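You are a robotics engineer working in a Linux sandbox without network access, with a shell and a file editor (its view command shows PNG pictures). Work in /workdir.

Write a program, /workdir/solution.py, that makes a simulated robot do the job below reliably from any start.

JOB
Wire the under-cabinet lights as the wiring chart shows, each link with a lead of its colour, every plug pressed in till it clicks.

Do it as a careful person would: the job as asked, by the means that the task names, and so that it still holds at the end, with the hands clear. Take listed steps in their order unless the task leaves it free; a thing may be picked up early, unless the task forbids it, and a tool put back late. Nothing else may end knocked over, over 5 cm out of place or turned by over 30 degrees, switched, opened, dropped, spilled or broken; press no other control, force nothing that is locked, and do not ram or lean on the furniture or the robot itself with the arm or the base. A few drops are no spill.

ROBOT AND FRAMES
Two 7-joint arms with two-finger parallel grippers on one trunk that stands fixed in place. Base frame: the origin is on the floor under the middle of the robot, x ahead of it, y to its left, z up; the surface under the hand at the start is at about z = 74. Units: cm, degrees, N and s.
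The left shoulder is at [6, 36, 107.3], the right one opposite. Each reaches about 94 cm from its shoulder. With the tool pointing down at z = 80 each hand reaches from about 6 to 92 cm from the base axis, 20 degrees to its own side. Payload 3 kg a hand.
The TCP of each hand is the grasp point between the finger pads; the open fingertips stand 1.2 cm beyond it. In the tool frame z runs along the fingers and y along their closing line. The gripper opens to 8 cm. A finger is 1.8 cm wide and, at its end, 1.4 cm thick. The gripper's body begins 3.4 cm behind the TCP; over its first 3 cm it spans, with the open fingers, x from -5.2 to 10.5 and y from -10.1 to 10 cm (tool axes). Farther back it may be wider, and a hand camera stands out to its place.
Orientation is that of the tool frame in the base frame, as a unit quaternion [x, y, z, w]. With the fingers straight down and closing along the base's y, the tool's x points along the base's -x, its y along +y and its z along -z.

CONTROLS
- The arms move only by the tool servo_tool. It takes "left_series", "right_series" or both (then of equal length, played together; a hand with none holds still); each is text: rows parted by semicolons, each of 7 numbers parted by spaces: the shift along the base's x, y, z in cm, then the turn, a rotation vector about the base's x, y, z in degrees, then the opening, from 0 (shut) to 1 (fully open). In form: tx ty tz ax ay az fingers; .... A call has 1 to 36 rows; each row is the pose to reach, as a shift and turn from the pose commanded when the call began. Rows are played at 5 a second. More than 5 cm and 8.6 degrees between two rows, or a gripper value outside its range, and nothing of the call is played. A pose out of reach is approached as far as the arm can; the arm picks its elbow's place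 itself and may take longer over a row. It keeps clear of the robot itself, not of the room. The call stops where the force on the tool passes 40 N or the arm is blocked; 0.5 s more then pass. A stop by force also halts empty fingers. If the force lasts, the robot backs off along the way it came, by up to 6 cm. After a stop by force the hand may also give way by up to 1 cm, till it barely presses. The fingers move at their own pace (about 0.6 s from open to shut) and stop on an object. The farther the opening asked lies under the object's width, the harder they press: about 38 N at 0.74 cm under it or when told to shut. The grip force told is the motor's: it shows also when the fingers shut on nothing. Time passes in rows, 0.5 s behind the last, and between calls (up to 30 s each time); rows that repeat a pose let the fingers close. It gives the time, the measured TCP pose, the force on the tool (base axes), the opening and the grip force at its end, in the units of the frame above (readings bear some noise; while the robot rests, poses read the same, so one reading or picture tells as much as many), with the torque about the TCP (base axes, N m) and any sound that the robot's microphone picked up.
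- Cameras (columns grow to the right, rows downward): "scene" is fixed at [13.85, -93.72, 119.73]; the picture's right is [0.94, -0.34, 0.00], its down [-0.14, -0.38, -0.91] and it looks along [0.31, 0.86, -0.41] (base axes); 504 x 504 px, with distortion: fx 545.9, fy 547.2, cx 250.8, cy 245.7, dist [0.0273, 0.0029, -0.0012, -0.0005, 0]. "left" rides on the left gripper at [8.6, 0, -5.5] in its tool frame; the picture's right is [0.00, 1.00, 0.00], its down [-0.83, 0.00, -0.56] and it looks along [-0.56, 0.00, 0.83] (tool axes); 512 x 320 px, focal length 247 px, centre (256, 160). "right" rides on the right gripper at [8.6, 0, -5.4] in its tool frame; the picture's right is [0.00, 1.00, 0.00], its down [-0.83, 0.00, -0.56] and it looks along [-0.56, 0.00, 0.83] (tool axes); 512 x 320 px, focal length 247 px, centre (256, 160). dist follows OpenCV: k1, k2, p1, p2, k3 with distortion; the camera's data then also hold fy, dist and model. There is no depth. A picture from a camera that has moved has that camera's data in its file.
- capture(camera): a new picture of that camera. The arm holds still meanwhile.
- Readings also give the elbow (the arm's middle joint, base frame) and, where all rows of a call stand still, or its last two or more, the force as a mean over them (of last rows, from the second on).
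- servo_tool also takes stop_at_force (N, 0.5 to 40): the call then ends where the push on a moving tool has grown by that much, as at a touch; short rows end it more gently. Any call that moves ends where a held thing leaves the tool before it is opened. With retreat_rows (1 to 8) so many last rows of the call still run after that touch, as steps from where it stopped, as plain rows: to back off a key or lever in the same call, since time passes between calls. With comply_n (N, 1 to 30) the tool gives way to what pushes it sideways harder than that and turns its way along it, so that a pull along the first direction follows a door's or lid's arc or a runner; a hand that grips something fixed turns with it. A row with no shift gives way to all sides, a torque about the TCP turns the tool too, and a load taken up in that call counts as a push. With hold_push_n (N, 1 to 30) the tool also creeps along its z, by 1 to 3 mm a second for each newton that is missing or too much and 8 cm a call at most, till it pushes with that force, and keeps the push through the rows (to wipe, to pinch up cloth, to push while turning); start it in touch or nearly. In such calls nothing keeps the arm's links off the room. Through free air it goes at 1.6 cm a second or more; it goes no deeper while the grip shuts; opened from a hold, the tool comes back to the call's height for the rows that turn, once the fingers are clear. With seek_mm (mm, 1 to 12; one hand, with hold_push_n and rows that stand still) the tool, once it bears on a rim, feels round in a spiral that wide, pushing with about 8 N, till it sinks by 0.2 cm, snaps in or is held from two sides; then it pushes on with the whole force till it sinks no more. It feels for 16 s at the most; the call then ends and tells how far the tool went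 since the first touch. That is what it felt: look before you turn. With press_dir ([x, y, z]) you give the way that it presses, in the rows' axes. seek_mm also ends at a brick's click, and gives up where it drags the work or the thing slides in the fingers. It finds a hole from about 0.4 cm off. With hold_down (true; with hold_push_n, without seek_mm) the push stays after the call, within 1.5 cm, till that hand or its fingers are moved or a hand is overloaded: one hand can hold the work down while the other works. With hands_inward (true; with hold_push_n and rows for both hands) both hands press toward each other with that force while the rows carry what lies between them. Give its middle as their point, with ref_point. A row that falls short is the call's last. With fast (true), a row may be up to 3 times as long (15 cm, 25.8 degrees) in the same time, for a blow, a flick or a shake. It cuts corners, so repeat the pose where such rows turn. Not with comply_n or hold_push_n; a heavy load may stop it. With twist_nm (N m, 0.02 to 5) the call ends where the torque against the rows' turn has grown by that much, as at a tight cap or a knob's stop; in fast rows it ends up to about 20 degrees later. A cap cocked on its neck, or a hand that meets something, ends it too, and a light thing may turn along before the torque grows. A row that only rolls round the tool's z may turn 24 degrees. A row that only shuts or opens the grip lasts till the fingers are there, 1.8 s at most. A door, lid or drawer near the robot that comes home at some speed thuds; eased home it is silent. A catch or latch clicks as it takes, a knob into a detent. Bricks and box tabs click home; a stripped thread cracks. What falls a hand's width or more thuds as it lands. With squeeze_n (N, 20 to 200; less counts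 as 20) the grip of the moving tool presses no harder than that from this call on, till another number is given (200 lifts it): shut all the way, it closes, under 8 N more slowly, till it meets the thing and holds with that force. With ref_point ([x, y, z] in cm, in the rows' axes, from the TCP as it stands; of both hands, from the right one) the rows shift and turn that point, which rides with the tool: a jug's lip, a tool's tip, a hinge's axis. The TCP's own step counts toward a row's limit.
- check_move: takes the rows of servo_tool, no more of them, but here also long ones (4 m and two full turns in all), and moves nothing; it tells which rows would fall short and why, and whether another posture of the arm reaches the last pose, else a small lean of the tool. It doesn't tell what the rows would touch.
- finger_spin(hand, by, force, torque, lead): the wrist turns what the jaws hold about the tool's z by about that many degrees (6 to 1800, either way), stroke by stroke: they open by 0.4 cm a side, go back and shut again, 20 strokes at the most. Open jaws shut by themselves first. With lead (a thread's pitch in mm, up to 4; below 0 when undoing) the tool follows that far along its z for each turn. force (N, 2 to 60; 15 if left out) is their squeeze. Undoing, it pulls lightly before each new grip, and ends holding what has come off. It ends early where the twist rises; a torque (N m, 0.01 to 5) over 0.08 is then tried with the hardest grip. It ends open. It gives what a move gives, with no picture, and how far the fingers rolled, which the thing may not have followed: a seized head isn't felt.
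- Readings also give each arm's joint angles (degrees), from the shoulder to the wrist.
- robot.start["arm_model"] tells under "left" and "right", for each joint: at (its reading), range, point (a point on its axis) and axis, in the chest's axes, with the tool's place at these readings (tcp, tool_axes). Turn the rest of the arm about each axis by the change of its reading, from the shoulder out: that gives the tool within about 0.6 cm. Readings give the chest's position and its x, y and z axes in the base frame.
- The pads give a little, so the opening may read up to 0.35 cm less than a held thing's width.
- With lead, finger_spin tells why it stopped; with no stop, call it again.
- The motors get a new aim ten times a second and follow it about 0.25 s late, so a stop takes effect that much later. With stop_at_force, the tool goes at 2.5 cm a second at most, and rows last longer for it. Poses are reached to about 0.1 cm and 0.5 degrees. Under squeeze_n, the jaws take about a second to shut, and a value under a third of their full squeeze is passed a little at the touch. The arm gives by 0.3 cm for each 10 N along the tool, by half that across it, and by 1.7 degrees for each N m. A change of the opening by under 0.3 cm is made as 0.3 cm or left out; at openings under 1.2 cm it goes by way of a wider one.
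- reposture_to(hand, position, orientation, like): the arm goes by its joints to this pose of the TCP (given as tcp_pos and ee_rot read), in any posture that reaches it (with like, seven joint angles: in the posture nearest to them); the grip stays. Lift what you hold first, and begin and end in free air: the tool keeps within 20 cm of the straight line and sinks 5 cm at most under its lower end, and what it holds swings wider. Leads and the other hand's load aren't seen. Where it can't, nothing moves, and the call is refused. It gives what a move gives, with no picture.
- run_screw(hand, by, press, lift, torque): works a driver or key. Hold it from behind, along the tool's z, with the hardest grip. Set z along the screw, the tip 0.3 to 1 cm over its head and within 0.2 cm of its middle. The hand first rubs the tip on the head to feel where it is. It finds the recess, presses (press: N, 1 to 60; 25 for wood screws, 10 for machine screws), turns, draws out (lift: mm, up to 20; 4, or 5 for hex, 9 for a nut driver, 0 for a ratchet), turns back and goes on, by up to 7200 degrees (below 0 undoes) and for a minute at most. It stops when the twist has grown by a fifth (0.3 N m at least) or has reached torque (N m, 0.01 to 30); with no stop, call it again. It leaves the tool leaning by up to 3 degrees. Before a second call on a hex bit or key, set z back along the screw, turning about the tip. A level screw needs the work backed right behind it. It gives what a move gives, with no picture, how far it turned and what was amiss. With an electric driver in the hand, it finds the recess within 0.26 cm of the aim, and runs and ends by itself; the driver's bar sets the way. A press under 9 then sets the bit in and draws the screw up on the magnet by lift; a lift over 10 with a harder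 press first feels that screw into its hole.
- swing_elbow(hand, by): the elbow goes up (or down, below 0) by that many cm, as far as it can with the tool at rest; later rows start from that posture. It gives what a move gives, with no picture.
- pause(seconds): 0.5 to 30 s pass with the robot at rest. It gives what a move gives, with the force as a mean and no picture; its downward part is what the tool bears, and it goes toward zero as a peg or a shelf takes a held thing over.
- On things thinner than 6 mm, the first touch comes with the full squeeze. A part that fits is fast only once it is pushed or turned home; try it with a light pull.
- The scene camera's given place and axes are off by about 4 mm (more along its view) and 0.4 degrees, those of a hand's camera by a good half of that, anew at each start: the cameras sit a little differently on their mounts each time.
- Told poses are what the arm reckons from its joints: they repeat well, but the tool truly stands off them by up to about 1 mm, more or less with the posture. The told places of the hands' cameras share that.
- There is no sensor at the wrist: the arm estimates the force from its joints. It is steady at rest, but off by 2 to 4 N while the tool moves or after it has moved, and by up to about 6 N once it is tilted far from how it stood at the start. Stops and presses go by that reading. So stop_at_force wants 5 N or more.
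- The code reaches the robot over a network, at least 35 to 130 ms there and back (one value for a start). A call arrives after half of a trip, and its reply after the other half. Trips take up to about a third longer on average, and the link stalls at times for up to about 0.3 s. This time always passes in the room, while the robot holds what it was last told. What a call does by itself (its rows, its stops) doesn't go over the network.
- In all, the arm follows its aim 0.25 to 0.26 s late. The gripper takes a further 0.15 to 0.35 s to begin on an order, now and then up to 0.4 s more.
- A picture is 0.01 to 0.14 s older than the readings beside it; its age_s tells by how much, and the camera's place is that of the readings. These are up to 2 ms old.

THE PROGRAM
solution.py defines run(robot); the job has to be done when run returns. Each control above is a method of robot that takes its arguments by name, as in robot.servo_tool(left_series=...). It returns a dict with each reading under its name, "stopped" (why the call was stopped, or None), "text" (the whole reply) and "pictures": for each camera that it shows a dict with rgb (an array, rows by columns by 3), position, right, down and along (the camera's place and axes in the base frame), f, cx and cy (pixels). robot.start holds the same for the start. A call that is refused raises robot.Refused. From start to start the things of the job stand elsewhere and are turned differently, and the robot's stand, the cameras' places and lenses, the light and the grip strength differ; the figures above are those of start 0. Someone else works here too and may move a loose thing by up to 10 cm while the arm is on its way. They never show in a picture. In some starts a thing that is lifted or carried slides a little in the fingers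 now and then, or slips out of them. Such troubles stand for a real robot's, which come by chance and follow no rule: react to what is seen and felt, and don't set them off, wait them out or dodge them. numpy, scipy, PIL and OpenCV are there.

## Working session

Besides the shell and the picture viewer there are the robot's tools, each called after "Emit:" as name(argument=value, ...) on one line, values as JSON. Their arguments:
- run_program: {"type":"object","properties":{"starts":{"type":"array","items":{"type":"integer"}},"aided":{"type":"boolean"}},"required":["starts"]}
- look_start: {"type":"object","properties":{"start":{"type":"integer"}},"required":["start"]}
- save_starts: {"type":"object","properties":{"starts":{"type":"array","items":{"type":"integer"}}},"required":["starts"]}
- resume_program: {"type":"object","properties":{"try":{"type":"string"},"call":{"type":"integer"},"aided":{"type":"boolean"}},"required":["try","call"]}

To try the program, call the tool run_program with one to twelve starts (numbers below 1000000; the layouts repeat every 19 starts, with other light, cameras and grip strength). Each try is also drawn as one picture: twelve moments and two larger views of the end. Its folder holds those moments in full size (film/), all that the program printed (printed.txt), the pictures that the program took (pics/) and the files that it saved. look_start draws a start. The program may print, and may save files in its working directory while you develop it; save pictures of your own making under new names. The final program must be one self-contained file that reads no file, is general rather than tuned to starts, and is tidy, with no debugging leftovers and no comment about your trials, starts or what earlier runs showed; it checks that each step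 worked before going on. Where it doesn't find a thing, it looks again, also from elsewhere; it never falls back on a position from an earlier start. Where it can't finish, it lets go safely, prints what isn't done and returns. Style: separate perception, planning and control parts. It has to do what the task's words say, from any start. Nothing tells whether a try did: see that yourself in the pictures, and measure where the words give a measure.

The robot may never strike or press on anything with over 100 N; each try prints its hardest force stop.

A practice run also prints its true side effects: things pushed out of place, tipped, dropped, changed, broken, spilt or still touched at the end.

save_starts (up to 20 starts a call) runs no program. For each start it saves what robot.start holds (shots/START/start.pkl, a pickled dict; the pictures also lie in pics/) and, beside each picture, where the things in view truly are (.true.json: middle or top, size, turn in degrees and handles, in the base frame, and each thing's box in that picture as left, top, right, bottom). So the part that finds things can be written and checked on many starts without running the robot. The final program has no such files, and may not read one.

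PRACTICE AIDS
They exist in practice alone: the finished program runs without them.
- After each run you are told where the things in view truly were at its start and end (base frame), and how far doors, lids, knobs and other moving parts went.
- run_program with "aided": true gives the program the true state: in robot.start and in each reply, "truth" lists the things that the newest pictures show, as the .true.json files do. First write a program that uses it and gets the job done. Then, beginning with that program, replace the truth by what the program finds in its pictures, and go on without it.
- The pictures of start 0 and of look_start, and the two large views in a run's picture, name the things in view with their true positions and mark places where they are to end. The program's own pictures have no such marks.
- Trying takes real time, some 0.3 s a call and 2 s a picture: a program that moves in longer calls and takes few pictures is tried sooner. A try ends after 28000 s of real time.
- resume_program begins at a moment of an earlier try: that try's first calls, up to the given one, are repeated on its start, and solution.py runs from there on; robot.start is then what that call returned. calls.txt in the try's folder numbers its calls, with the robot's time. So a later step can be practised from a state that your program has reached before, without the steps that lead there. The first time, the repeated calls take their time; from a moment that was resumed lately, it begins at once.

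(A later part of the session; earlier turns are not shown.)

```bash
cd /workdir && cat dev/p2_plan.py
```

```text
# ======================================================================================================
# Planning
# ======================================================================================================

CAMERA_IN_TOOL, CAMERA_PITCH = np.array([8.6, 0.0, -5.45]), 56.0
GATE_Z, LOOSE_CARRY_Z, TETHERED_CARRY_Z = TABLE_Z + 32.0, TABLE_Z + 22.0, TABLE_Z + 16.0
GRIP_BACK, OVER_SOCKET, NEAREST_LIFT_X = 3.1, 1.8, 39.0
FACE_OFFSET, EDGE_OFFSET = 0.93, 0.55
FULL_WIDTH, APPROACH_WIDTH, RELEASE_WIDTH = 8.0, 2.9, 2.2
INFEASIBLE = 1e3


def crowding(gap, least, ample):
    """The cost of a gap: nothing when it is ample, infeasible under the least."""
    return (1 - ramp(gap, least, ample)) ** 2 + INFEASIBLE * (gap < least)


def edge_points(boxes, spacing):
    """Points along the edges of boxes."""
    points = []
    for low, high in boxes:
        for a, b in itertools.combinations(box_corners(low, high), 2):
            if np.count_nonzero(a != b) == 1:
                points.append(np.linspace(a, b, 1 + int(np.ceil(np.linalg.norm(a - b) / spacing))))
    return np.unique(np.round(np.concatenate(points), 2), axis=0)


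def cord_between(one, other):
    """The likely run of the cord between two plugs: a smooth curve of the cord's length."""
    a, b, share = one.at(RELIEF_END), other.at(RELIEF_END), np.linspace(0, 1, 26)[:, None]
    for reach in np.arange(2.0, 18.0, 0.5):
        curve = ((1 - share) ** 3 * a + 3 * share * (1 - share) ** 2 * (a - reach * one.axis)
                 + 3 * share ** 2 * (1 - share) * (b - reach * other.axis) + share ** 3 * b)
        if np.linalg.norm(np.diff(curve, axis=0), axis=1).sum() > CORD_LENGTH - 2:
            break
    return curve


def tether(seated, free):
    """The likely run of a cord from a seated plug to a free one, which it leaves straight; without its last part."""
    a, apex, share = seated.at(RELIEF_END), free.at(RELIEF_END + 11), np.linspace(0, 1, 13)[:, None]
    curve = (1 - share) ** 2 * a + 2 * share * (1 - share) * (a - 6 * seated.axis) + share ** 2 * apex
    return np.r_[curve, free.at(RELIEF_END + np.arange(10, 5, -1))]


def cord_piece(colour, point, along, board):
    """A piece of cord as if it were a plug, so placed that a grip on that plug takes the cord at this point."""
    axis, height = unit(along * [1, 1, 0]), max(point[2], board.place[2] + 0.55)
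    return Plug(colour, np.r_[point[:2], height] + (GRIP_BACK - BODY_MIDDLE) * axis, axis)


def covers(upper, lower):
    """Whether a lead lies on another: where two cross, the cord that its plug holds up runs over the other's loop."""
    legs = np.concatenate([plug.at(np.arange(11.0)) for plug in upper])
    return upper != lower and np.linalg.norm((cord_between(*lower)[4:-4, None] - legs)[..., :2], axis=-1).min() < 1.2


class Obstacles:
    """The table, the board, the chart and seated plugs, which are firm, and loose plugs and cords, which give way."""

    def __init__(self, board, seated=(), loose=(), cords=()):
        self.board = board
        self.boxes = [standing_box(box) for box in (PLATE, KNOB, *(box for box, _ in DEVICES))]
        corners = np.concatenate([box_corners(*box)[1::2] for box in self.boxes])
        self.firm = np.concatenate([np.c_[to_outer(board.pose, corners), np.zeros(len(corners))],
                                    *map(self._spheres, seated)])
        self.loose = np.concatenate([np.zeros((0, 4)), *map(self._spheres, loose)])
        self.cords = np.concatenate([np.zeros((0, 4))] + [np.c_[cord, np.full(len(cord), CORD_RADIUS)] for cord in cords])

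    @staticmethod
    def _spheres(plug):
        return np.c_[plug.at([0.4, 1.5, 2.3, 3.1, 4.3]), [0.3, 0.75, 0.75, 0.75, 0.35]]

    def distance(self, points, boxes):
        """Distance of points from the table, the chart, the next workplace and boxes on the board."""
        local = to_inner(self.board.pose, points).astype(np.float32)
        x, y, z = np.moveaxis(local, -1, 0)
        lean = np.radians(CHART_LEAN)
        chart = np.maximum.reduce([(CHART_FOOT - x) * np.cos(lean) + z * np.sin(lean), z - CHART_TOP,
                                   np.abs(y) - CHART_HALF_WIDTH])
        distance = np.minimum.reduce([z, chart, box_distance(local, *standing_box(NEIGHBOUR))])
        near = (z < max(high[2] for _, high in boxes) + 12) & (x > -12)
        distance[near] = np.minimum.reduce([distance[near]] + [box_distance(local[near], *box) for box in boxes])
        return distance

    def headroom(self, points):
        """Distance of points from the table, the chart and the room that the board takes with its plugs in."""
        return self.distance(points, [standing_box(PLATE[:4] + (8.5,))])

    def room_around(self, points):
        """Least distance of points from loose plugs and cords."""
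        things = np.concatenate([self.loose, self.cords])
        return np.linalg.norm(points[:, None] - things[:, :3], axis=-1).min(initial=20.0)

    @staticmethod
    def _from_hand(poses, width, spheres):
        """Gaps between the hand at poses and those of the spheres that lie near any of them."""
        places = poses[..., :3, 3].reshape(-1, 3)
        spheres = spheres[box_distance(spheres[:, :3], places.min(0), places.max(0)) < 18]
        local = to_inner(poses, spheres[:, :3]).astype(np.float32)
        return np.minimum.reduce([box_distance(local, *box) for box in HAND_BOXES + finger_boxes(width)]) - spheres[:, 3]

    def clearance(self, poses, width):
        """Least gap between the hand at these poses and the firm things."""
        outline = np.concatenate([edge_points(HAND_BOXES, 1.5), edge_points(finger_boxes(width), 1.2)])
        return np.minimum(self.distance(to_outer(poses, outline), self.boxes).min(-1),
                          self._from_hand(poses, width, self.firm).min(-1, initial=20.0))

    def squeeze(self, poses, width):
        """Least gap between the hand at these poses and the loose plugs."""
        return self._from_hand(poses, width, self.loose).min(-1, initial=20.0)

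    def brush(self, poses, width):
        """How much the hand at these poses would push cords and, worse, loose plugs aside."""
        cords, plugs = (np.minimum(self._from_hand(poses, width, spheres) - 0.5, 0)
                        for spheres in (self.cords, self.loose))
        return np.sqrt((cords ** 2).sum(-1) + 25 * (plugs ** 2).sum(-1))


class Arm:
    """The kinematics of one arm, for many postures at once."""

    def __init__(self, model, chest, side):
        self.side, self.zero = side, np.array(model["at"], float)
        self.low, self.high = np.array(model["range"], float).T
        self.points = to_outer(chest, model["point"])
        self.axes = unit(np.array(model["axis"], float) @ chest[:3, :3].T)
        self.tool = chest @ make_pose(model["tcp"], Rotation.from_matrix(np.array(model["tool_axes"]).T).as_matrix())
        self.shoulders = to_outer(chest, np.array(model["point"][1]) * [[1, 1, 1], [1, -1, 1]])

    def forward(self, joints):
        """The tool's poses, the points and axes of the joints, and the Jacobians (lengths in units of 25 cm)."""
        rotation, shift = np.tile(np.eye(3), (len(joints), 1, 1)), np.zeros((len(joints), 3))
        points, axes = [], []
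        for point, axis, angle in zip(self.points, self.axes, np.radians(joints - self.zero).T):
            points.append(rotation @ point + shift)
            axes.append(rotation @ axis)
            cross = np.cross(np.eye(3), axis)
            rotation = rotation @ (np.eye(3) + np.multiply.outer(np.sin(angle), cross)
                                   + np.multiply.outer(1 - np.cos(angle), cross @ cross))
            shift = points[-1] - rotation @ point
        tool, points, axes = make_pose(shift, rotation) @ self.tool, np.stack(points, 1), np.stack(axes, 1)
        return tool, points, axes, np.concatenate([np.cross(axes, tool[:, None, :3, 3] - points) / 25, axes], 2)

    def solve(self, joints, targets, rounds, centring):
        """Postures near the given ones that reach the targets, drawn a little toward the joints' middles."""
        middle, half = (self.low + self.high) / 2, (self.high - self.low) / 2
        for left in range(rounds, 0, -1):
            tool, _, _, jacobian = self.forward(joints)
            error = np.c_[(targets[:, :3, 3] - tool[:, :3, 3]) / 25,
                          np.radians(rotation_vector(targets[:, :3, :3] @ transposed(tool[:, :3, :3])))]
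            error /= np.maximum(1, np.linalg.norm(error, axis=1, keepdims=True) / 0.5)
            wish = -centring * (left > 1) * ((joints - middle) / half) ** 3
            error -= (wish[:, None] @ jacobian)[:, 0]
            weights = np.linalg.solve(transposed(jacobian) @ jacobian + 1e-3 * np.eye(6), error[..., None])
            joints = np.clip(joints + np.degrees(wish + (jacobian @ weights)[..., 0]), self.low, self.high)
        return joints

    def strain(self, joints, targets, obstacles):
        """The cost of postures: for nearness to the joints' ends, to a singularity and to things."""
        tool, points, axes, jacobian = self.forward(joints)
        distance, angle = pose_gap(tool, targets)
        margin = np.minimum(joints - self.low, self.high - joints)
        dexterity = np.sqrt(np.abs(np.linalg.eigvalsh(transposed(jacobian) @ jacobian)[:, 0]))
        elbow, wrist, bulge = points[:, 3], points[:, 5], -7.5 * self.side * axes[:, 5]
        links = np.stack([tool[:, :3, 3] - back * tool[:, :3, 2] for back in (16, 25)]
                         + [wrist, wrist + bulge, 0.75 * wrist + 0.25 * elbow + 0.7 * bulge,
                            0.4 * wrist + 0.6 * elbow, elbow], 1)
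        to_columns = np.min([box_distance(links, top - 40 * UP, top + 10 * UP) for top in self.shoulders], (0, 2))
        gap = np.minimum(obstacles.headroom(links).min(1) - 6.0, to_columns - 16.0)
        return (crowding(margin, 4, 30).sum(1) + 1.5 * crowding(dexterity, 0.08, 0.35) + 1.5 * crowding(gap, 0, 5)
                + INFEASIBLE * ((distance > 0.5) | (angle > 2)))

    def track(self, joints, paths, obstacles):
        """The worst strain on each path (second axis; the first runs along it) when it is begun in these postures."""
        joints = self.solve(joints, paths[0], 2, 0.0)
        cost, alive = np.zeros(len(joints)), np.arange(len(joints))
        for targets in [paths[0], *subdivide(paths, 7.0, 15.0)]:
            before, joints = joints, self.solve(joints, targets[alive], 3, 0.005)
            whirl = (np.abs(joints - before)[:, :6].max(1) / 40) ** 2
            cost[alive] = np.maximum(cost[alive], self.strain(joints, targets[alive], obstacles) + whirl)
            alive, joints = alive[cost[alive] < INFEASIBLE], joints[cost[alive] < INFEASIBLE]
            if not len(alive):
                break
        return cost

    def postures_for(self, paths, obstacles, random, seeds):
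        """For each path the best posture to begin it in, and its cost."""
        count = paths.shape[1]
        paths = np.repeat(paths, seeds, axis=1)
        spread = random.uniform(-1, 1, (count * seeds, 7)) * [70, 40, 70, 40, 160, 40, 150]
        first = self.solve(np.clip([0, 10, 0, 115, 0, 50, -45] + spread, self.low, self.high), paths[0], 30, 0.2)
        cost = self.track(first, paths, obstacles)
        best = cost.reshape(count, seeds).argmin(1) + seeds * np.arange(count)
        return first[best], cost[best]


def viewpoint(target, azimuth, elevation, distance):
    """The tool's pose at which its camera looks at a target; at azimuth 0 it looks from the robot's side."""
    rotation = turn("z", azimuth) @ turn("y", elevation - CAMERA_PITCH) @ DOWN
    along = turn("z", azimuth) @ turn("y", elevation) @ [1.0, 0.0, 0.0]
    return make_pose(np.asarray(target) - distance * along - rotation @ CAMERA_IN_TOOL, rotation)


def gate_over(poses):
    """Poses high over these, where the arm is free to change its posture."""
    place = poses[..., :3, 3]
    return make_pose(np.stack([np.clip(place[..., 0], 44, 58), place[..., 1], np.maximum(place[..., 2], GATE_Z)], -1),
                     poses[..., :3, :3])


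def at_height(poses, height):
    return shifted(poses, np.multiply.outer(height - poses[..., 2, 3], UP))


def grip_pose(slant, offset):
    """The tool in a plug's frame: slanted against the plug (above 0 with the camera on the pin's side)."""
    slant = np.asarray(slant, float)
    return make_pose(np.stack(np.broadcast_arrays(np.sign(slant) * offset, 0.0, -GRIP_BACK), -1), turn("y", -slant))


def backed_off(frames, tools, distance):
    """Tool poses drawn back from plugs, half along the fingers and half square to the plug."""
    back = -tools[..., :3, 2]
    square = unit(back - frames[..., :3, 2] * (back * frames[..., :3, 2]).sum(-1, keepdims=True))
    return shifted(tools, distance * unit(back + square))


def airlift(starts, descent, height, long_way):
    """Ways up from poses, across at a height and down through others. Across, the hand may roll the long way round."""
    lifted, staged = at_height(starts, height), at_height(descent[0], height)
    lifted[:, 0, 3] = np.maximum(lifted[:, 0, 3], NEAREST_LIFT_X)
    z0, z1 = lifted[:, :3, 2], staged[:, :3, 2]
    pivot, swing = np.cross(z0, z1), np.degrees(np.arccos(np.clip((z0 * z1).sum(-1), -1, 1)))
    rest = transposed(turn(pivot, swing) @ lifted[:, :3, :3]) @ staged[:, :3, :3]
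    roll = np.degrees(np.arctan2(rest[:, 1, 0], rest[:, 0, 0]))
    roll = roll - 360 * np.sign(roll) * long_way
    crossing = [make_pose(lifted[:, :3, 3] * (1 - share) + staged[:, :3, 3] * share,
                          turn(pivot, swing * share) @ lifted[:, :3, :3] @ turn("z", roll * share))
                for share in np.linspace(0, 1, 7)]
    return np.array([shifted(starts, 2.0 * UP), *crossing, *descent])


@dataclass
class Entry:
    """How an arm begins a path: at a gate, in a posture."""
    hand: str
    gate: np.ndarray
    joints: np.ndarray
    cost: float


@dataclass
class Transfer:
    """A way to take a plug and bring it to a goal."""
    entry: Entry
    plug: Plug
    goal: Plug
    frame: np.ndarray       # the plug's frame, with y the way the fingers close
    grip: np.ndarray        # the tool in that frame
    hover: np.ndarray
    carry: np.ndarray       # the tool's poses after the grasp


def cheapest_first(transfers):
    return sorted(transfers, key=lambda transfer: transfer.entry.cost)


class Planner:
    """Chooses the arm, the grasp, the way and the hand's bearing at the socket."""

    ARCH_BEARING, ARCH_SPAN = 68.0, 7.5

    # Slants of the hand against a plug, with their costs. The cord of a raised plug is apt to catch on the camera.
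    LYING_SLANTS = {40: 0.1, 46: 0.2, 55: 0.4, 65: 0.7, 75: 1.3, -58: 0.5, -65: 0.7, -75: 1.3}
    UPRIGHT_SLANTS = {28: 1.0, 34: 0.3, 42: 0.1, 50: 0.0, 60: 0.4, 72: 1.1, -34: 4.0, -50: 3.0, -60: 1.2, -72: 1.5}
    CORD_SLANTS = {90: 0.0, -90: 0.0, 75: 0.6, -75: 0.6}

    def __init__(self, arms):
        self.arms, self.random = arms, np.random.default_rng(0)
        self.variety = 0.0      # chance in the costs, so that a new try differs from a failed one

    def chance(self, count):
        return self.variety * self.random.random(count)

    def can_follow(self, hand, joints, path, obstacles):
        """Whether the arm, from this posture, keeps clear of things and of its joints' ends on a path."""
        return self.arms[hand].track(np.array([joints], float), np.array(path)[:, None], obstacles)[0] < INFEASIBLE

    def tours(self, hands, poses, obstacles):
        """Ways to begin a round of viewpoints, best first."""
        path = np.array([gate_over(poses[0]), *poses, gate_over(poses[-1])])
        if obstacles.clearance(np.array(subdivide(path, 3.0, 15.0)), FULL_WIDTH).min() < 1.0:
            return []
        entries = []
        for rank, hand in enumerate(hands):
            joints, cost = self.arms[hand].postures_for(path[:, None], obstacles, self.random, 60)
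            entries += [Entry(hand, path[0], joints[0], cost[0] + 0.6 * rank)] * int(cost[0] < INFEASIBLE)
        return sorted(entries, key=lambda entry: entry.cost)

    def grasps(self, plug, obstacles, slants, rolls):
        """The costs, rolls, slants and offsets of the grips that can be had on a plug.

        A grip by two edges is less sure than one by two faces, and has to lie nearer to the middle of the pads.
        """
        roll, slant = np.array(list(itertools.product(rolls, slants)), float).T
        edgewise = np.sin(np.radians(2 * roll)) ** 2
        offset = np.where(edgewise > 0.5, EDGE_OFFSET, FACE_OFFSET)
        frames = plug.frame() @ make_pose(np.zeros(3), turn("z", roll))
        tools = frames @ grip_pose(slant, offset)
        way_in = np.array([backed_off(frames, tools, distance) for distance in (1.5, 3.5, 6.0, 9.0)])
        cost = (crowding(obstacles.clearance(tools, APPROACH_WIDTH), 0.0, 0.8)
                + crowding(obstacles.clearance(way_in, APPROACH_WIDTH).min(0), 0.3, 1.5)
                + 0.7 * obstacles.brush(np.array([tools, *way_in]), APPROACH_WIDTH).max(0)
                + INFEASIBLE * plug.lying * (obstacles.squeeze(tools, APPROACH_WIDTH) < -0.6)
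                + edgewise ** 2 + np.array([slants[key] for key in slant]) + self.chance(len(roll)))
        return list(zip(*(column[cost < INFEASIBLE] for column in (cost, roll, slant, offset))))

    def insertions(self, seated, grip, obstacles):
        """The rolls and frames of a plug in its socket, and their costs for this grip."""
        rolls = np.arange(0, 360, 10.0)
        frames = seated.frame() @ make_pose(np.zeros(3), turn("z", rolls))
        home = frames @ grip
        cost = (crowding(obstacles.clearance(home, RELEASE_WIDTH), 0.2, 1.2)
                + crowding(obstacles.clearance(backed_off(frames, home, 4.0), RELEASE_WIDTH), 0.3, 1.5)
                + 0.15 * obstacles.brush(home, RELEASE_WIDTH)
                + 0.6 * (1 + np.sign(grip[0, 3]) * frames[:, :3, 0] @ obstacles.board.pose[:3, 0]))
        return rolls, frames, cost + self.chance(len(rolls))

    def landing(self, seated, rolls, obstacles):
        """The costs of rolls of a lead's only seated plug, by where its cord arches and lets the other plug land."""
        front = -obstacles.board.pose[:3, 0]
        arch = (seated.frame()[:3, :3] @ turn("z", rolls))[:, :, 1]
        places = seated.centre + self.ARCH_SPAN * arch + 1.5 * front
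        gaps = np.linalg.norm(places[:, None, :2] - obstacles.loose[:, :2], axis=-1).min(1, initial=10.0)
        return 15 * (arch @ front - np.sin(np.radians(self.ARCH_BEARING))) ** 2 + 1 - ramp(gaps, 1.5, 4.5)

    def transfers(self, plug, socket, at_plug, at_socket, tethered):
        """Ways to bring a plug over a socket, best first. Unless it is tethered, its cord bends toward its y."""
        seated, by_grip, options = at_plug.board.seated_plug(plug.colour, socket), {}, []
        if plug.lying:
            plug = plug.rolled(90 * round(plug.roll / 90) - plug.roll)
        choices = (self.LYING_SLANTS, range(0, 360, 90)) if plug.lying else (self.UPRIGHT_SLANTS, range(0, 360, 15))
        for grasp_cost, roll, slant, offset in self.grasps(plug, at_plug, *choices):
            grip = grip_pose(slant, offset)
            if (slant, offset) not in by_grip:
                by_grip[slant, offset] = self.insertions(seated, grip, at_socket)
            rolls, ends, cost = by_grip[slant, offset]
            held = roll if offset == EDGE_OFFSET else 90 * round(roll / 90)     # the pads turn the faces their way
            if tethered:
                cost = cost + grasp_cost + (pose_gap(plug.frame(roll), ends)[1] / 130) ** 2
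            else:
                cost = cost + grasp_cost + self.landing(seated, rolls - held, at_socket)
            options += [(cost[k], plug.rolled(roll - held), seated.rolled(rolls[k] - held), held, grip)
                        for k in np.argsort(cost)[:12 if plug.lying else 4] if cost[k] < INFEASIBLE]

        def route(grasp, home, long_way):
            over = shifted(home, (OVER_SOCKET + PIN_END) * UP)
            if tethered:
                return airlift(grasp, [over], TETHERED_CARRY_Z, long_way)
            return airlift(grasp, [shifted(over, -6.0 * at_socket.board.pose[:3, 0]), over], LOOSE_CARRY_Z, long_way)

        return self._best_ways(options, route, (False,) if tethered else (False, True), at_socket)

    def lay_downs(self, plug, cord, obstacles):
        """Ways to lift a lead by its cord and draw it out in free room, with its plugs trailing toward the board."""
        board, spots, options = obstacles.board, [], []
        for y in range(-36, 37, 4):
            room = obstacles.room_around(to_outer(board.pose, [(x, y, 0.5) for x in range(-26, -2, 3)]))
            spots.append((4 * (1 - ramp(room, 2, 9)) + abs(y) / 40 + self.chance(1)[0], y))
        for k in (8, 10, 12, 14, 16):
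            piece = cord_piece(plug.colour, cord[k], cord[k + 1] - cord[k - 1], board)
            side = np.sign((plug.centre - cord[k]) @ piece.frame()[:3, 1])
            for cost, roll, slant, offset in self.grasps(piece, obstacles, self.CORD_SLANTS, (0, 180)):
                for (crowd, y), bearing in itertools.product(sorted(spots)[:3], (-20, 0, 20)):
                    along = board.pose[:3, :3] @ turn("z", bearing) @ [0.0, -side, 0.0]
                    goal = cord_piece(plug.colour, board.point((-25.0, y, 1.0)), along, board)
                    options.append((cost + crowd + abs(k - 12) / 4 + abs(bearing) / 40, piece, goal, roll,
                                    grip_pose(slant, offset)))

        def route(grasp, home, long_way):
            arc = [shifted(home, back * board.pose[:3, 0] + up * UP) for back, up in ((19, 18), (9, 15), (3, 8), (0, 0))]
            return airlift(grasp, arc, LOOSE_CARRY_Z, long_way)

        return self._best_ways(options, route, (False, True), obstacles)

    def _best_ways(self, options, route, long_ways, obstacles):
        """Transfers for the cheapest options; where there are few, postures are searched for more widely."""
        options, found = sorted(options, key=lambda option: option[0]), []
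        for first, seeds in ((0, 12), (40, 12), (80, 12), (120, 12), (0, 60), (40, 60), (160, 20)):
            if first < len(options) and (len(found) < 6 or found[0].entry.cost > options[first][0] + 1.5 * seeds / 12):
                batch = [option + (way,) for option in options[first:first + 40] for way in long_ways]
                found = cheapest_first(found + self._ways(batch, route, obstacles, seeds))
        return found

    def _ways(self, options, route, obstacles, seeds):
        """The transfers that an arm can follow. An option is a cost, a plug, its goal, a roll, a grip and a way round."""
        cost, plugs, goals, rolls, grips, long_way = map(np.array, zip(*options))
        frames, ends = (np.array([plug.frame(roll) for plug, roll in zip(column, rolls)]) for column in (plugs, goals))
        grasp, home = frames @ grips, ends @ grips
        hover, away, carry = backed_off(frames, grasp, 9.0), backed_off(ends, home, 6.0), route(grasp, home, long_way)
        cost = cost + crowding(obstacles.clearance(np.array(subdivide(carry, 3.0, 20.0)), 1.3).min(0), 0.3, 1.5)
        paths = np.array([gate_over(hover), hover, grasp, *carry, home, away, at_height(away, GATE_Z)])
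        found = []
        for hand in HANDS:
            joints, strain = self.arms[hand].postures_for(paths, obstacles, self.random, seeds)
            found += [Transfer(Entry(hand, paths[0, k], joints[k], cost[k] + strain[k]), plugs[k], goals[k], frames[k],
                               grips[k], hover[k], carry[:, k]) for k in np.flatnonzero(cost + strain < INFEASIBLE)]
        return found
```

```bash
cd /workdir && cat dev/p1_percept.py
```

```text
# ======================================================================================================
# Perception
# ======================================================================================================

def ramp(values, low, high):
    return np.clip((values - low) / (high - low), 0.0, 1.0)


class View:
    """A picture of a hand's camera. `mount` corrects the camera's place (cm) and axes (degrees)."""

    def __init__(self, picture, hand, tool_pose, width, mount):
        self.hand, self.mount, self.tool_pose, self.width = hand, mount, tool_pose, width
        self.told_origin = np.array(picture["position"], float)
        self.told_axes = np.array([picture["right"], picture["down"], picture["along"]], float).T
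        self.focal, self.centre = picture["f"], np.array([picture["cx"], picture["cy"]])
        self.rgb = np.asarray(picture["rgb"])
        self.shape = self.rgb.shape[:2]
        self.free = ~self.cover([to_outer(tool_pose, box_corners(*box)) for box in finger_boxes(width)], 11)
        self.features = self._features()
        self.maps = {}

    def _features(self):
        """Brightness, redness and yellowness as logarithms, each less that of the wooden table."""
        log = np.log(cv2.GaussianBlur(self.rgb.astype(np.float32), (0, 0), 0.6) + 10)
        features = np.dstack([log.mean(2), log[..., 0] - log[..., 1], log[..., 1] - log[..., 2]])
        samples = features[self.free][::7]
        wood = np.array([np.median(samples[:, 0]), 0.19, 0.28])
        for reach in (0.12, 0.07, 0.05):
            near = samples[np.linalg.norm(samples[:, 1:] - wood[1:], axis=1) < reach]
            wood = np.median(near, axis=0) if len(near) > 200 else wood
        self.wood = wood
        return (features - wood).astype(np.float32)

    def camera(self, mount=None):
        mount = self.mount if mount is None else mount
        axes = self.told_axes @ Rotation.from_rotvec(mount[3:], degrees=True).as_matrix()
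        return self.told_origin + self.told_axes @ mount[:3], axes

    def project(self, points, camera=None):
        """Pixel indices (column, row) of points, and their depths."""
        origin, axes = camera or self.camera()
        local = (np.asarray(points) - origin) @ axes
        depth = np.maximum(local[..., 2], 0.5)
        return self.centre - 0.5 + self.focal * local[..., :2] / depth[..., None], depth

    def cover(self, solids, margin):
        """The pixels that convex solids, given by their corners, cover."""
        mask = np.zeros(self.shape, np.uint8)
        for corners in solids:
            pixels, depth = self.project(corners)
            if depth.max() > 0.5:
                cv2.fillConvexPoly(mask, cv2.convexHull(np.round(pixels).astype(np.int32)), 1)
        return cv2.dilate(mask, np.ones((margin, margin), np.uint8)) > 0

    def sample(self, image, points, usable=None):
        """Values of an image at points, and whether each could be seen."""
        pixels, _ = self.project(points)
        column, row = np.round(pixels[..., 0]).astype(int), np.round(pixels[..., 1]).astype(int)
        inside = (column >= 0) & (column < self.shape[1]) & (row >= 0) & (row < self.shape[0])
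        column, row = np.where(inside, column, 0), np.where(inside, row, 0)
        return image[row, column], inside & (self.free if usable is None else usable)[row, column]

    def colour_map(self, colour, board):
        """How much each pixel looks like a lead of this colour, and the pixels where that tells something."""
        if colour not in self.maps:
            light, red, yellow = np.moveaxis(self.features, 2, 0)
            grey = -(red * self.wood[1] + yellow * self.wood[2]) / (self.wood[1:] @ self.wood[1:])
            neutral = ramp(-grey, -2.2, -1.7) * ramp(-red, -0.1, 0.0)
            likeness = {
                "red": ramp(red, 0.15, 0.55) * ramp(-yellow, -0.25, -0.05),
                "blue": ramp(grey, 1.2, 3.0),
                "white": ramp(grey, 0.25, 0.75) * neutral * ramp(light, -0.25, 0.1),
                "black": ramp(grey, 0.1, 0.65) * neutral * ramp(-light, 0.05, 0.35),
            }[colour]
            alike = {"white": ("light", "mixed"), "black": ("dark", "mixed")}.get(colour, ())
            solids = [to_outer(board.pose, box_corners((box[0], box[2], PLATE[4]), (box[1], box[3], box[4])))
                      for box, shade in DEVICES if shade in alike]
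            self.maps[colour] = likeness.astype(np.float32), self.free & ~self.cover(solids, 5)
        return self.maps[colour]


# ---------------------------------------------------------------------------------------- the board

def board_pattern():
    """Points of the board with the weights that their brightness and yellowness get in a match."""
    points, weights = [], []
    for (x0, x1, y0, y1, top), shade in DEVICES[:-1]:
        if shade != "mixed":
            for x, y in itertools.product((x0 + 0.7, x1 - 0.7), np.linspace(y0 + 0.6, y1 - 0.6, 6)):
                points.append((x, y, top))
                weights.append((1.0 if shade == "light" else -2.5, -1.0))
    for y in np.linspace(-39, 39, 30):
        points += [(0.4, y, PLATE[4]), (8.7, y, PLATE[4]), (-1.2, y, 0.0)]
        weights += [(0.0, 2.0), (0.0, 1.0), (0.0, -1.0)]
    for x, y in itertools.product((2.0, 4.0), (23.6, 10.0, -11.3, -25.1, 39.0, -38.5)):
        points.append((x, y, PLATE[4]))
        weights.append((0.0, 3.0))
    return np.array(points), np.array(weights)


def find_board(views):
    """The board's rough pose, by matching its pattern of light, dark and orange parts; None if not seen."""
    cell, pad = 0.4, 115
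    points, weights = board_pattern()
    xs, ys = np.arange(30, 85, cell), np.arange(-40, 40, cell)
    wide = np.meshgrid(xs[0] + cell * np.arange(-pad, len(xs) + pad),
                       ys[0] + cell * np.arange(-pad, len(ys) + pad), indexing="ij")
    layers = {}
    for height in np.unique(points[:, 2]):
        grid = np.dstack([*wide, np.full_like(wide[0], TABLE_Z + height)])
        total, count = 0.0, 0.0
        for view in views:
            values, seen = view.sample(view.features[..., ::2], grid)
            total, count = total + np.clip(values, -0.6, 0.6) * seen[..., None], count + seen[..., None]
        layers[height] = total / np.maximum(count, 1)
    best = (0.0, None)
    for yaw in np.arange(-20, 20.1, 0.8):
        match = np.zeros((len(xs), len(ys)))
        cells = pad + np.round(points @ turn("z", yaw).T / cell).astype(int)
        for (i, j, _), height, weight in zip(cells, points[:, 2], weights):
            match += layers[height][i:i + len(xs), j:j + len(ys)] @ weight
        i, j = np.unravel_index(match.argmax(), match.shape)
        best = max(best, (match[i, j], (xs[i], ys[j], TABLE_Z, yaw)), key=lambda item: item[0])
    return Board(*best[1]) if best[0] > 0.12 * np.abs(weights).sum() else None


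HOLE_CELL = 0.05
HOLE_GRID = np.dstack([*np.mgrid[-70:71, -70:71] * HOLE_CELL, np.zeros((141, 141))])


def hole_map(view, guess):
    """How much each point of a level grid around a guessed socket looks like its dark hole; None if not in view."""
    pixels, depth = view.project(guess + HOLE_GRID)
    if depth[70, 70] > 42 or not view.sample(view.free, guess + HOLE_GRID[55:86:5, 55:86:5])[1].all():
        return None
    pixels = pixels.astype(np.float32)
    patch = cv2.remap(np.exp(view.features[..., 0]), pixels[..., 0], pixels[..., 1], cv2.INTER_CUBIC,
                      borderMode=cv2.BORDER_REPLICATE)
    surround = cv2.morphologyEx(patch, cv2.MORPH_CLOSE, cv2.getStructuringElement(cv2.MORPH_ELLIPSE, (25, 25)))
    return cv2.GaussianBlur(1 - patch / surround, (0, 0), 3.0)


def find_hole(view, guess, reach):
    """The pixel of a socket's hole near a guessed point, or None."""
    dark, distance = hole_map(view, guess), np.linalg.norm(HOLE_GRID, axis=2)
    if dark is None:
        return None
    peak = np.unravel_index(np.where(distance < reach, dark, -1).argmax(), dark.shape)
    if dark[peak] < 0.2 or distance[peak] > reach - 2 * HOLE_CELL:
        return None
    mass = np.maximum(dark - 0.6 * dark[peak], 0) * (np.linalg.norm(HOLE_GRID - HOLE_GRID[peak], axis=2) < 0.5)
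    return view.project(guess + np.tensordot(mass, HOLE_GRID, 2) / mass.sum())[0]


def align_board(board, views):
    """The pose near a rough one at which all sockets together best meet dark holes; print beside them does not."""
    maps = {name: [hole_map(view, board.socket(name)) for view in views] for name in PLAIN_SOCKETS}
    maps = {name: cv2.GaussianBlur(np.mean([dark for dark in darks if dark is not None] or [HOLE_GRID[..., 2]], axis=0),
                                   (0, 0), 2.0) for name, darks in maps.items()}
    best = (-1.0, board)
    for yaw in np.arange(-3.5, 3.6, 0.25):
        turned = Board(*board.place + [0, 0, 0, yaw])
        match = sum(ndimage.shift(dark, (board.socket(name) - turned.socket(name))[:2] / HOLE_CELL, order=0)
                    for name, dark in maps.items())
        peak = np.unravel_index(match.argmax(), match.shape)
        best = max(best, (match[peak], Board(*turned.place + np.r_[HOLE_GRID[peak], 0])), key=lambda item: item[0])
    return best[1]


def refine_board(board, views, mounts):
    """Fit the board's pose and the cameras' mounts to the holes seen. None, where they do not bear the fit out."""
    spread = np.array([5, 5, 0.03, 5] + 2 * [0.15, 0.15, 0.15, 0.2, 0.2, 0.2])
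    prior = np.r_[board.place[:2], TABLE_Z, board.place[3], np.zeros(12)]
    for mount in mounts.values():
        mount[:] = 0.0
    board = align_board(board, views)
    for reach in (0.8, 0.6):
        holes = [(view, name, find_hole(view, board.socket(name), reach)) for view in views for name in PLAIN_SOCKETS]
        holes = [hole for hole in holes if hole[2] is not None]
        if len(holes) < 8:
            return None

        def misfit(values):
            trial, mount = Board(*values[:4]), dict(zip(HANDS, values[4:].reshape(2, 6)))
            return np.array([view.project(trial.socket(name), view.camera(mount[view.hand]))[0] - pixel
                             for view, name, pixel in holes]) / 0.8

        fit = least_squares(lambda values: np.r_[misfit(values).ravel(), (values - prior) / spread],
                            np.r_[board.place, mounts["left"], mounts["right"]], loss="soft_l1", x_scale=spread)
        board = Board(*fit.x[:4])
        mounts["left"][:], mounts["right"][:] = fit.x[4:].reshape(2, 6)
    agreeing = [name for (_, name, _), error in zip(holes, misfit(fit.x)) if np.linalg.norm(error) < 2.5]
    in_view = sum(hole_map(view, board.socket(name)) is not None for view in views for name in PLAIN_SOCKETS)
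    note("board", board.place, len(agreeing), in_view, mounts)
    return board if len(set(agreeing)) >= 6 and len(agreeing) > 0.7 * in_view else None


# ---------------------------------------------------------------------------------------- the plugs

# Probes around a plug's outline: (back from the tip, sideways), in groups with a weight each.
PROBES = (
    (0.75, [(back, side) for back in (1.4, 2.3, 3.2) for side in (-0.4, 0.0, 0.4)]),
    (0.25, [(back, 0.0) for back in (4.0, 4.5, 5.0, 5.5)]),
    (-0.45, [(back, side) for back in (1.5, 2.3, 3.1) for side in (-1.2, 1.2)]),
    (-0.30, [(0.3, -0.6), (0.3, 0.6), (-0.5, 0.0), (-0.9, 0.0)]),
    (-0.25, [(back, side) for back in (4.6, 5.2) for side in (-0.75, 0.75)]),
)


def plug_scores(views, board, colour, centres, axes):
    """How well plugs at these poses agree with the pictures, up to 1, and from how many views they are seen."""
    total, count = 0.0, 0.0
    for view in views:
        likeness, usable = view.colour_map(colour, board)
        sideways = unit(np.cross(axes, centres - view.camera()[0]))
        score, share = 0.0, None
        for weight, probes in PROBES:
            back, side = np.array(probes).T[..., None]
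            points = centres[..., None, :] + (BODY_MIDDLE - back) * axes[..., None, :] + side * sideways[..., None, :]
            values, seen = view.sample(likeness, points, usable)
            score = score + weight * ((values * seen).sum(-1) + 0.02) / (seen.sum(-1) + 0.06)
            share = seen.mean(-1) ** 2 if share is None else share
        total, count = total + score * share, count + share
    return total / np.maximum(count, 0.8), count


def ring(radius, back):
    angles = np.arange(8) * np.pi / 4
    return np.c_[radius * np.cos(angles), radius * np.sin(angles), np.full(8, -back)]


# A plug's parts in its own frame: the corners of a convex core, and how far the part stands out around it.
BODY_PART = (box_corners((-0.45, -0.45, -BODY_END + 0.2), (0.45, 0.45, -PIN_END - 0.2)), BODY_HALF - 0.45)
RELIEF_PART = (np.r_[ring(0.42, BODY_END), ring(0.27, RELIEF_END)], 0.0)
PIN_PART = (np.array([(0.0, 0.0, -0.25), (0.0, 0.0, -PIN_END)]), 0.3)


def outline_distance(view, camera, pixels, frame, part):
    """Signed distance (pixels) from the outline of a plug's part."""
    corners, depth = view.project(to_outer(frame, part[0]), camera)
    corners = corners[cv2.convexHull(corners.astype(np.float32), returnPoints=False)[:, 0]]
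    edges, offsets = np.roll(corners, -1, axis=0) - corners, pixels[:, None] - corners
    share = np.clip((offsets * edges).sum(-1) / np.maximum((edges ** 2).sum(-1), 1e-9), 0, 1)
    distance = np.sqrt(((offsets - share[..., None] * edges) ** 2).sum(-1).min(1))
    inside = (edges[:, 0] * offsets[..., 1] - edges[:, 1] * offsets[..., 0] > 0).all(1)
    return np.where(inside, -distance, distance) - part[1] * view.focal / depth.mean()


def coloured_distance(view, camera, pixels, frame):
    return np.minimum(*(outline_distance(view, camera, pixels, frame, part) for part in (BODY_PART, RELIEF_PART)))


def outline_patch(view, board, colour, frame, band):
    """The telling pixels within a band (cm) of a plug's outline, with their likeness to its colour."""
    likeness, usable = view.colour_map(colour, board)
    (middle, end), depth = view.project(to_outer(frame, [(0, 0, -BODY_MIDDLE), (0, 0, -RELIEF_END + 0.3)]))
    scale, camera = view.focal / depth[0], view.camera()
    span = np.arange(-int(3.2 * scale), int(3.2 * scale) + 1, 1 + int(scale // 18))
    pixels = np.dstack(np.meshgrid(span + int(middle[0]), span + int(middle[1]))).reshape(-1, 2)
    pixels = pixels[((pixels >= 0) & (pixels < view.shape[::-1])).all(1)]
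    distance = coloured_distance(view, camera, pixels, frame)
    on_pin = (outline_distance(view, camera, pixels, frame, PIN_PART) < 0.1 * scale) & (distance > -0.1 * scale)
    on_cord = (pixels - end) @ (end - middle) > 0
    pixels = pixels[(np.abs(distance) < band * scale) & ~on_pin & ~on_cord & usable[pixels[:, 1], pixels[:, 0]]]
    return view, camera, pixels, likeness[pixels[:, 1], pixels[:, 0]]


def refine_plug(views, board, plug, lying):
    """Fit a plug's outline to the pictures; a lying plug is kept flat on the table."""
    if lying:
        plug = plug.with_pose(np.r_[plug.centre[:2], board.place[2] + BODY_HALF], unit(plug.axis * [1, 1, 0]), 0.0)
    free = np.array([1, 1, not lying, not lying, 1, not lying])
    spread = np.array([1.5, 1.5, 1.5, 0.6, 0.6, 2.0, 0.15])

    def moved(values):
        moves = values[:6] * free
        axis = unit(plug.axis + moves[3:5] @ np.array(across(plug.axis)))
        return plug.with_pose(plug.centre + moves[:3], axis, np.degrees(moves[5]))

    def misfit(values):
        frame = moved(values).frame()
        return np.concatenate([values / spread] + [
            0.5 - 0.5 * np.tanh((coloured_distance(view, camera, pixels, frame) - values[6]) / softness) - likeness
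            for view, camera, pixels, likeness in patches])

    for band, softness in ((0.8, 2.5), (0.5, 1.5), (0.35, 1.2)):
        patches = [outline_patch(view, board, plug.colour, plug.frame(), band) for view in views]
        patches = [patch for patch in patches if len(patch[2]) > 30]
        if not patches:
            return Plug(plug.colour, plug.centre, plug.axis, score=0.0)
        starts = [np.array([0, 0, 0, 0, 0, roll, 0]) + 1e-3 for roll in np.radians([0, -15, 15, -30, 30, 45])]
        start = min(starts, key=lambda values: (misfit(values) ** 2).sum())
        plug = moved(least_squares(misfit, start, x_scale=0.1 * spread, max_nfev=10, ftol=1e-3).x)
    plug.score = float(plug_scores(views, board, plug.colour, plug.centre, plug.axis)[0])
    return plug


def sphere_directions(count):
    k = np.arange(count) + 0.5
    height, angle = 1 - 2 * k / count, k * np.pi * (3 - np.sqrt(5))
    return np.c_[np.sqrt(1 - height ** 2)[:, None] * np.c_[np.cos(angle), np.sin(angle)], height]


def find_plugs(views, board, colour, low, high, lying):
    """The plugs of a colour within a box, best first. With `lying`, only those flat on the table."""
    cell = 0.3
    heights = [board.place[2] + BODY_HALF] if lying else np.arange(low[2], high[2], cell)
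    grid = np.stack(np.meshgrid(np.arange(low[0], high[0], cell), np.arange(low[1], high[1], cell), heights,
                                indexing="ij"), -1).astype(np.float32)
    total, count = 0.0, 0.0
    for view in views:
        likeness, usable = view.colour_map(colour, board)
        scale = view.focal / np.linalg.norm(view.camera()[0] - (np.add(low, high) / 2))
        blobs = cv2.GaussianBlur(likeness, (0, 0), 0.36 * scale) - 0.6 * cv2.GaussianBlur(likeness, (0, 0), 1.5 * scale)
        values, seen = view.sample(blobs, grid, usable)
        total, count = total + values * seen, count + seen
    least_views = 1 if lying else 2
    thickness = total / np.maximum(count, 1) * (count >= least_views) + 0.01 * count
    peaks = (thickness == ndimage.maximum_filter(thickness, 5)) & (thickness > 0.4)
    if lying:
        angles = np.radians(np.arange(0, 360, 10))
        axes = np.c_[np.cos(angles), np.sin(angles), np.zeros_like(angles)]
    else:
        axes = sphere_directions(300)
    guesses = []
    for peak in grid[peaks][np.argsort(-thickness[peaks])[:60]]:
        centres = peak + np.multiply.outer([-0.8, -0.4, 0.0, 0.4, 0.8], axes)
        scores, _ = plug_scores(views, board, colour, centres, np.broadcast_to(axes, centres.shape))
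        i, j = np.unravel_index(scores.argmax(), scores.shape)
        guesses.append(Plug(colour, centres[i, j], axes[j], score=scores[i, j]))
    plugs, random = [], np.random.default_rng(0)
    level = np.array([1, 1, not lying])
    for plug in sorted(guesses, key=lambda plug: -plug.score)[:24]:
        for spread in (0.3, 0.15):
            centres = plug.centre + np.r_[[np.zeros(3)], random.normal(0, spread, (200, 3)) * level]
            axes = unit(plug.axis + np.r_[[np.zeros(3)], random.normal(0, 0.4 * spread, (200, 3)) * level])
            scores, seen_from = plug_scores(views, board, colour, centres, axes)
            best = np.argsort(-scores)[:6]
            plug = Plug(colour, centres[best].mean(0), unit(axes[best].mean(0)), score=scores[best].mean())
        if plug.score > 0.55 and seen_from[best[0]] > least_views - 0.6:
            plugs.append(plug)
    return distinct(plugs)


def distinct(plugs):
    """The plugs, best first, without those that take up the room of a better one."""
    kept = []
    for plug in sorted(plugs, key=lambda plug: -plug.score):
        if all(np.linalg.norm(plug.centre - other.at([1.5, 2.3, 3.3, 4.5]), axis=1).min() > 1.1 for other in kept):
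            kept.append(plug)
    return kept


def trace_cord(views, board, plug):
    """Points 1 cm apart along the cord that leaves a plug: the smooth run that best agrees with the pictures."""
    maps = [(view, *view.colour_map(plug.colour, board)) for view in views]
    maps = [(view, cv2.GaussianBlur(likeness, (0, 0), 1.3) - 0.7 * cv2.GaussianBlur(likeness, (0, 0), 9.0), usable)
            for view, likeness, usable in maps]
    bends = np.concatenate([np.zeros((1, 2)), ring(0.15, 0)[:, :2], ring(0.32, 0)[:, :2], ring(0.55, 0)[:, :2]])
    runs, headings, scores = plug.at([RELIEF_END])[None], -plug.axis[None], np.zeros(1)
    for _ in range(20):
        headings = unit(headings[:, None] + bends @ np.stack(across(headings), 1)).reshape(-1, 3)
        runs = np.repeat(runs, len(bends), axis=0)
        headings[:, 2] = np.maximum(headings[:, 2], board.place[2] + CORD_RADIUS - runs[:, -1, 2])
        headings = unit(headings)
        points = runs[:, -1] + headings
        values, seen = np.array([view.sample(ridges, points, usable) for view, ridges, usable in maps]).swapaxes(0, 1)
        scores = ((scores[:, None] - 0.5 * (bends ** 2).sum(1)).ravel() - 0.01 * (points[:, 2] - board.place[2])
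                  + (values * seen).sum(0) / (seen.sum(0) + 0.5))
        order = np.argsort(-scores)[:6000]
        _, firsts = np.unique(np.round(np.c_[points, headings][order] / 0.3), axis=0, return_index=True)
        kept = order[np.sort(firsts)[:600]]
        runs, headings, scores = np.concatenate([runs, points[:, None]], 1)[kept], headings[kept], scores[kept]
    return runs[0]


def is_missing(views, board, plug):
    """Whether the pictures show that a plug is not at its place."""
    values = []
    for view in views:
        likeness, usable = view.colour_map(plug.colour, board)
        sideways = unit(np.cross(plug.axis, plug.centre - view.camera()[0]))
        points = plug.at(np.arange(1.6, RELIEF_END, 0.3))[:, None] + np.multiply.outer([-0.25, 0.0, 0.25], sideways)
        samples, seen = view.sample(likeness, points, usable)
        values += list(samples.max(1)[seen.all(1)])
    return len(values) >= 5 and np.mean(values) < 0.55


def points_from(plug, seated):
    """Whether the cord leaves a plug in such a way that it can reach a seated one."""
    return np.linalg.norm(plug.at(RELIEF_END + 8) - seated.at(RELIEF_END)) < 15


def oddness(one, other):
    """How unlike the two ends of a lead at rest, side by side and parallel, two plugs are."""
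    return (abs(one.gap(other) - PLUG_SPACING) + abs((other.centre - one.centre) @ one.axis)
            + 4 * np.linalg.norm(other.axis - one.axis))


def pair_up(plugs):
    """The pairs of plugs that look like the two ends of one lead."""
    pairs = [pair for pair in itertools.combinations(plugs, 2) if pair[0].colour == pair[1].colour]
    leads = []
    for pair in sorted(pairs, key=lambda pair: oddness(*pair) - 6 * (pair[0].score + pair[1].score)):
        if oddness(*pair) < 6 and not any(plug in lead for lead in leads for plug in pair):
            leads.append(pair)
    return leads
```

```bash
cd /workdir && cat dev/tr.py dev/build.py dev/rec.py dev/hook.py dev/resume.py; ls runs | tail -30
```

```text
import sys,re
# compact trace: python dev/tr.py RUN [from_call] [to_call]
lo=int(sys.argv[2]) if len(sys.argv)>2 else 0; hi=int(sys.argv[3]) if len(sys.argv)>3 else 1e9
n=0; cap=None; prev=''
for l in open(f'/workdir/runs/{sys.argv[1]}/trace.txt'):
    l=l.rstrip(); m=re.match(r'  (\d+) ',l)
    if m: n=int(m.group(1))
    c=re.search(r'capture \w+ #(\d+)',l)
    if c: cap=c.group(1)
    if lo<=n<=hi:
        if not m:
            if not l.startswith(('inspect','loose')) or 'all' in sys.argv: print(f'[{n} #{cap}]',l[:230])
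        elif "stop_at_force': 8" in prev and "4 rows'}" in l: print(f'[{n}] closed w',re.search(r' w (\S+)',l).group(1))
        elif ('STOP' in l and 'seek_mm' not in l) or 'leant' in l or 'pop' in l or 'thud' in l or 'fall short' in l: print(f'[{n}]',re.sub(r'; the commanded.*?one','',l[l.find('STOP') if 'STOP' in l else l.find('}'):])[:170])
    prev=l
import sys,glob
s=''.join(open(f).read() for f in sorted(glob.glob('/workdir/dev/p[0-9]_*.py')))
if 'final' not in sys.argv:
    s+='\n'+open('/workdir/dev/rec.py').read()+open('/workdir/dev/hook.py').read()
    for a in sys.argv[1:]: s+='\n'+(open(a).read() if a.endswith('.py') else a)+'\n'
open('/workdir/solution.py','w').write(s); compile(s,'solution.py','exec'); print(len(s.split('\n')),'lines')
# ---- development recorder (never part of the final program)
import pickle as _pk, time as _tm
class Rec:
    def __init__(s,robot):
        s._r=robot; s.start=robot.start; s.Refused=robot.Refused; s.log=[]; s.f=open('trace.txt','w'); s.t0=_tm.time(); s.truth=robot.start.get('truth'); s.n=0; s.st={k:v for k,v in robot.start.items() if k not in('pictures','text','arm_model')}
    def note(s,*a): print(*a,file=s.f,flush=True)
    def __getattr__(s,name):
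        fn=getattr(s._r,name)
        def call(**kw):
            short={k:(('%d rows'%(v.count(';')+1)) if k.endswith('_series') else (np.round(v,1).tolist() if isinstance(v,list) else v)) for k,v in kw.items()}
            try: o=fn(**kw)
            except s.Refused as e:
                s.note('  REFUSED',name,short,e); raise
            s.n+=1; s.st.update({k:v for k,v in o.items() if k not in('pictures','text','truth')})
            h=kw.get('hand') or kw.get('camera') or ('left' if 'left_series' in kw else 'right')
            if o.get('truth'): s.truth=o['truth']
            extra=[l for l in o['text'].split('\n') if l.startswith(('heard','the ')) or name=='check_move']
            if name=='check_move': s.note('  %d'%s.n,name,short,o['text'][:300].replace('\n',' | '))
            elif name=='capture': s.note('  %d'%s.n,name,h,'#%d'%len(s.log))
            else: s.note('  %d'%s.n,name,short,'t=%.0f/%.0f'%(o['time_s'],_tm.time()-s.t0),o.get(h+'_tcp_pos'),'w',o.get(h+'_gripper_width'),'F',o.get(h+'_contact_force'),'q',np.round(o.get(h+'_joint angles',[0])).astype(int).tolist(),'STOP '+o['stopped'] if o.get('stopped') else '',*extra)
            if o.get('truth') and name!='check_move':
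                R=Rotation.from_quat(s.st[h+'_ee_rot']).as_matrix() if h!='scene' else None
                for t in o['truth']:
                    if R is not None and 'plug' in t['name'] and np.linalg.norm(np.array(t['centre'])-s.st[h+'_tcp_pos'])<5:
                        e=(np.array(t['centre'])-s.st[h+'_tcp_pos'])@R; ti,ya=np.radians([t.get('tilt',0),t.get('yaw',0)+90])
                        a=np.array([np.sin(ti)*np.cos(ya),np.sin(ti)*np.sin(ya),-np.cos(ti)])@R
                        s.note('    near',t['centre'],'yaw',t.get('yaw'),'tilt',t.get('tilt'),'in tool',e.round(2))
            if name=='capture':
                p=dict(o['pictures'][kw['camera']]); 
                s.log.append((str(s.n),kw['camera'],p,dict(s.st,truth=o.get('truth'))))
            return o
        return call
    def save(s):
        for e in s.log:
            if not isinstance(e[2]['rgb'],bytes): e[2]['rgb']=cv2.imencode('.png',np.asarray(e[2]['rgb']))[1].tobytes()
        _pk.dump(s.log,open('log.pkl','wb'))
_run=run
def run(robot):
    global note,note_truth,dev_view,dev_scene
    np.set_printoptions(precision=2,suppress=True,linewidth=250)
    rec=Rec(robot); note=rec.note
    def note_truth(p):
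        T=[t for t in (rec.truth or []) if 'plug' in t['name']]
        if T:
            t=min(T,key=lambda t:np.linalg.norm(p.at(2.4)-t['centre']))
            note('truth',t['name'],t['centre'],'yaw',t.get('yaw'),'tilt',t.get('tilt'),'| err',p.at(2.4)-t['centre'],'mine az %.0f tilt %.0f'%(np.degrees(np.arctan2(p.axis[1],p.axis[0])),np.degrees(np.arccos(-p.axis[2]))))
    def dev_view(rig,h): rig.view(h)
    def dev_scene(rig): rig.call('capture',camera='scene')
    try: _run(rec)
    except Exception:
        import traceback; note(traceback.format_exc()); print(traceback.format_exc()[-600:])
    finally: rec.save()
def restore(robot,run,seated=()):
    s=_pk.load(open('/workdir/shots/0/start.pkl','rb'))
    for k in s:
        if k not in robot.start and k!='truth': robot.start[k]=s[k]
    w=Wiring(robot); line=[l for l in open(f'/workdir/runs/{run}/trace.txt') if l.startswith('board [')][-1]
    w.board=Board(*map(float,re.search(r'board \[(.*?)\]',line)[1].split()))
    for h in HANDS: w.rig.mounts[h][:]=eval(re.search(h+r"': array\((\[.*?\])",line)[1])
    for col,sock,roll in seated: w.seated[sock]=w.board.seated_plug(col,sock).rolled(roll)
    for h in HANDS:
        if abs(w.rig.pose(h)[1,3])>58: w.parked.add(h)
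    return w
def carry_on(robot,run,seated,steps=60):
    w=restore(robot,run)
    for col,sock,y in seated: w.seated[sock]=w.board.seated_plug(col,sock).facing(np.array([y[0],y[1],0.]),1.0)
    w.survey_due=True; w.locate_board=lambda:None; w.STEPS=steps
    return w
014_start36
015_start50
015_start51
015_start52
015_start53
015_start54
015_start55
015_start56
015_start57
015_start58
015_start59
015_start60
015_start61
016_start60
017_start53
018_start53
019_start57
020_start53
021_start76
021_start79
021_start80
021_start81
021_start83
021_start84
021_start85
021_start86
021_start90
021_start91
021_start92
021_start93
```

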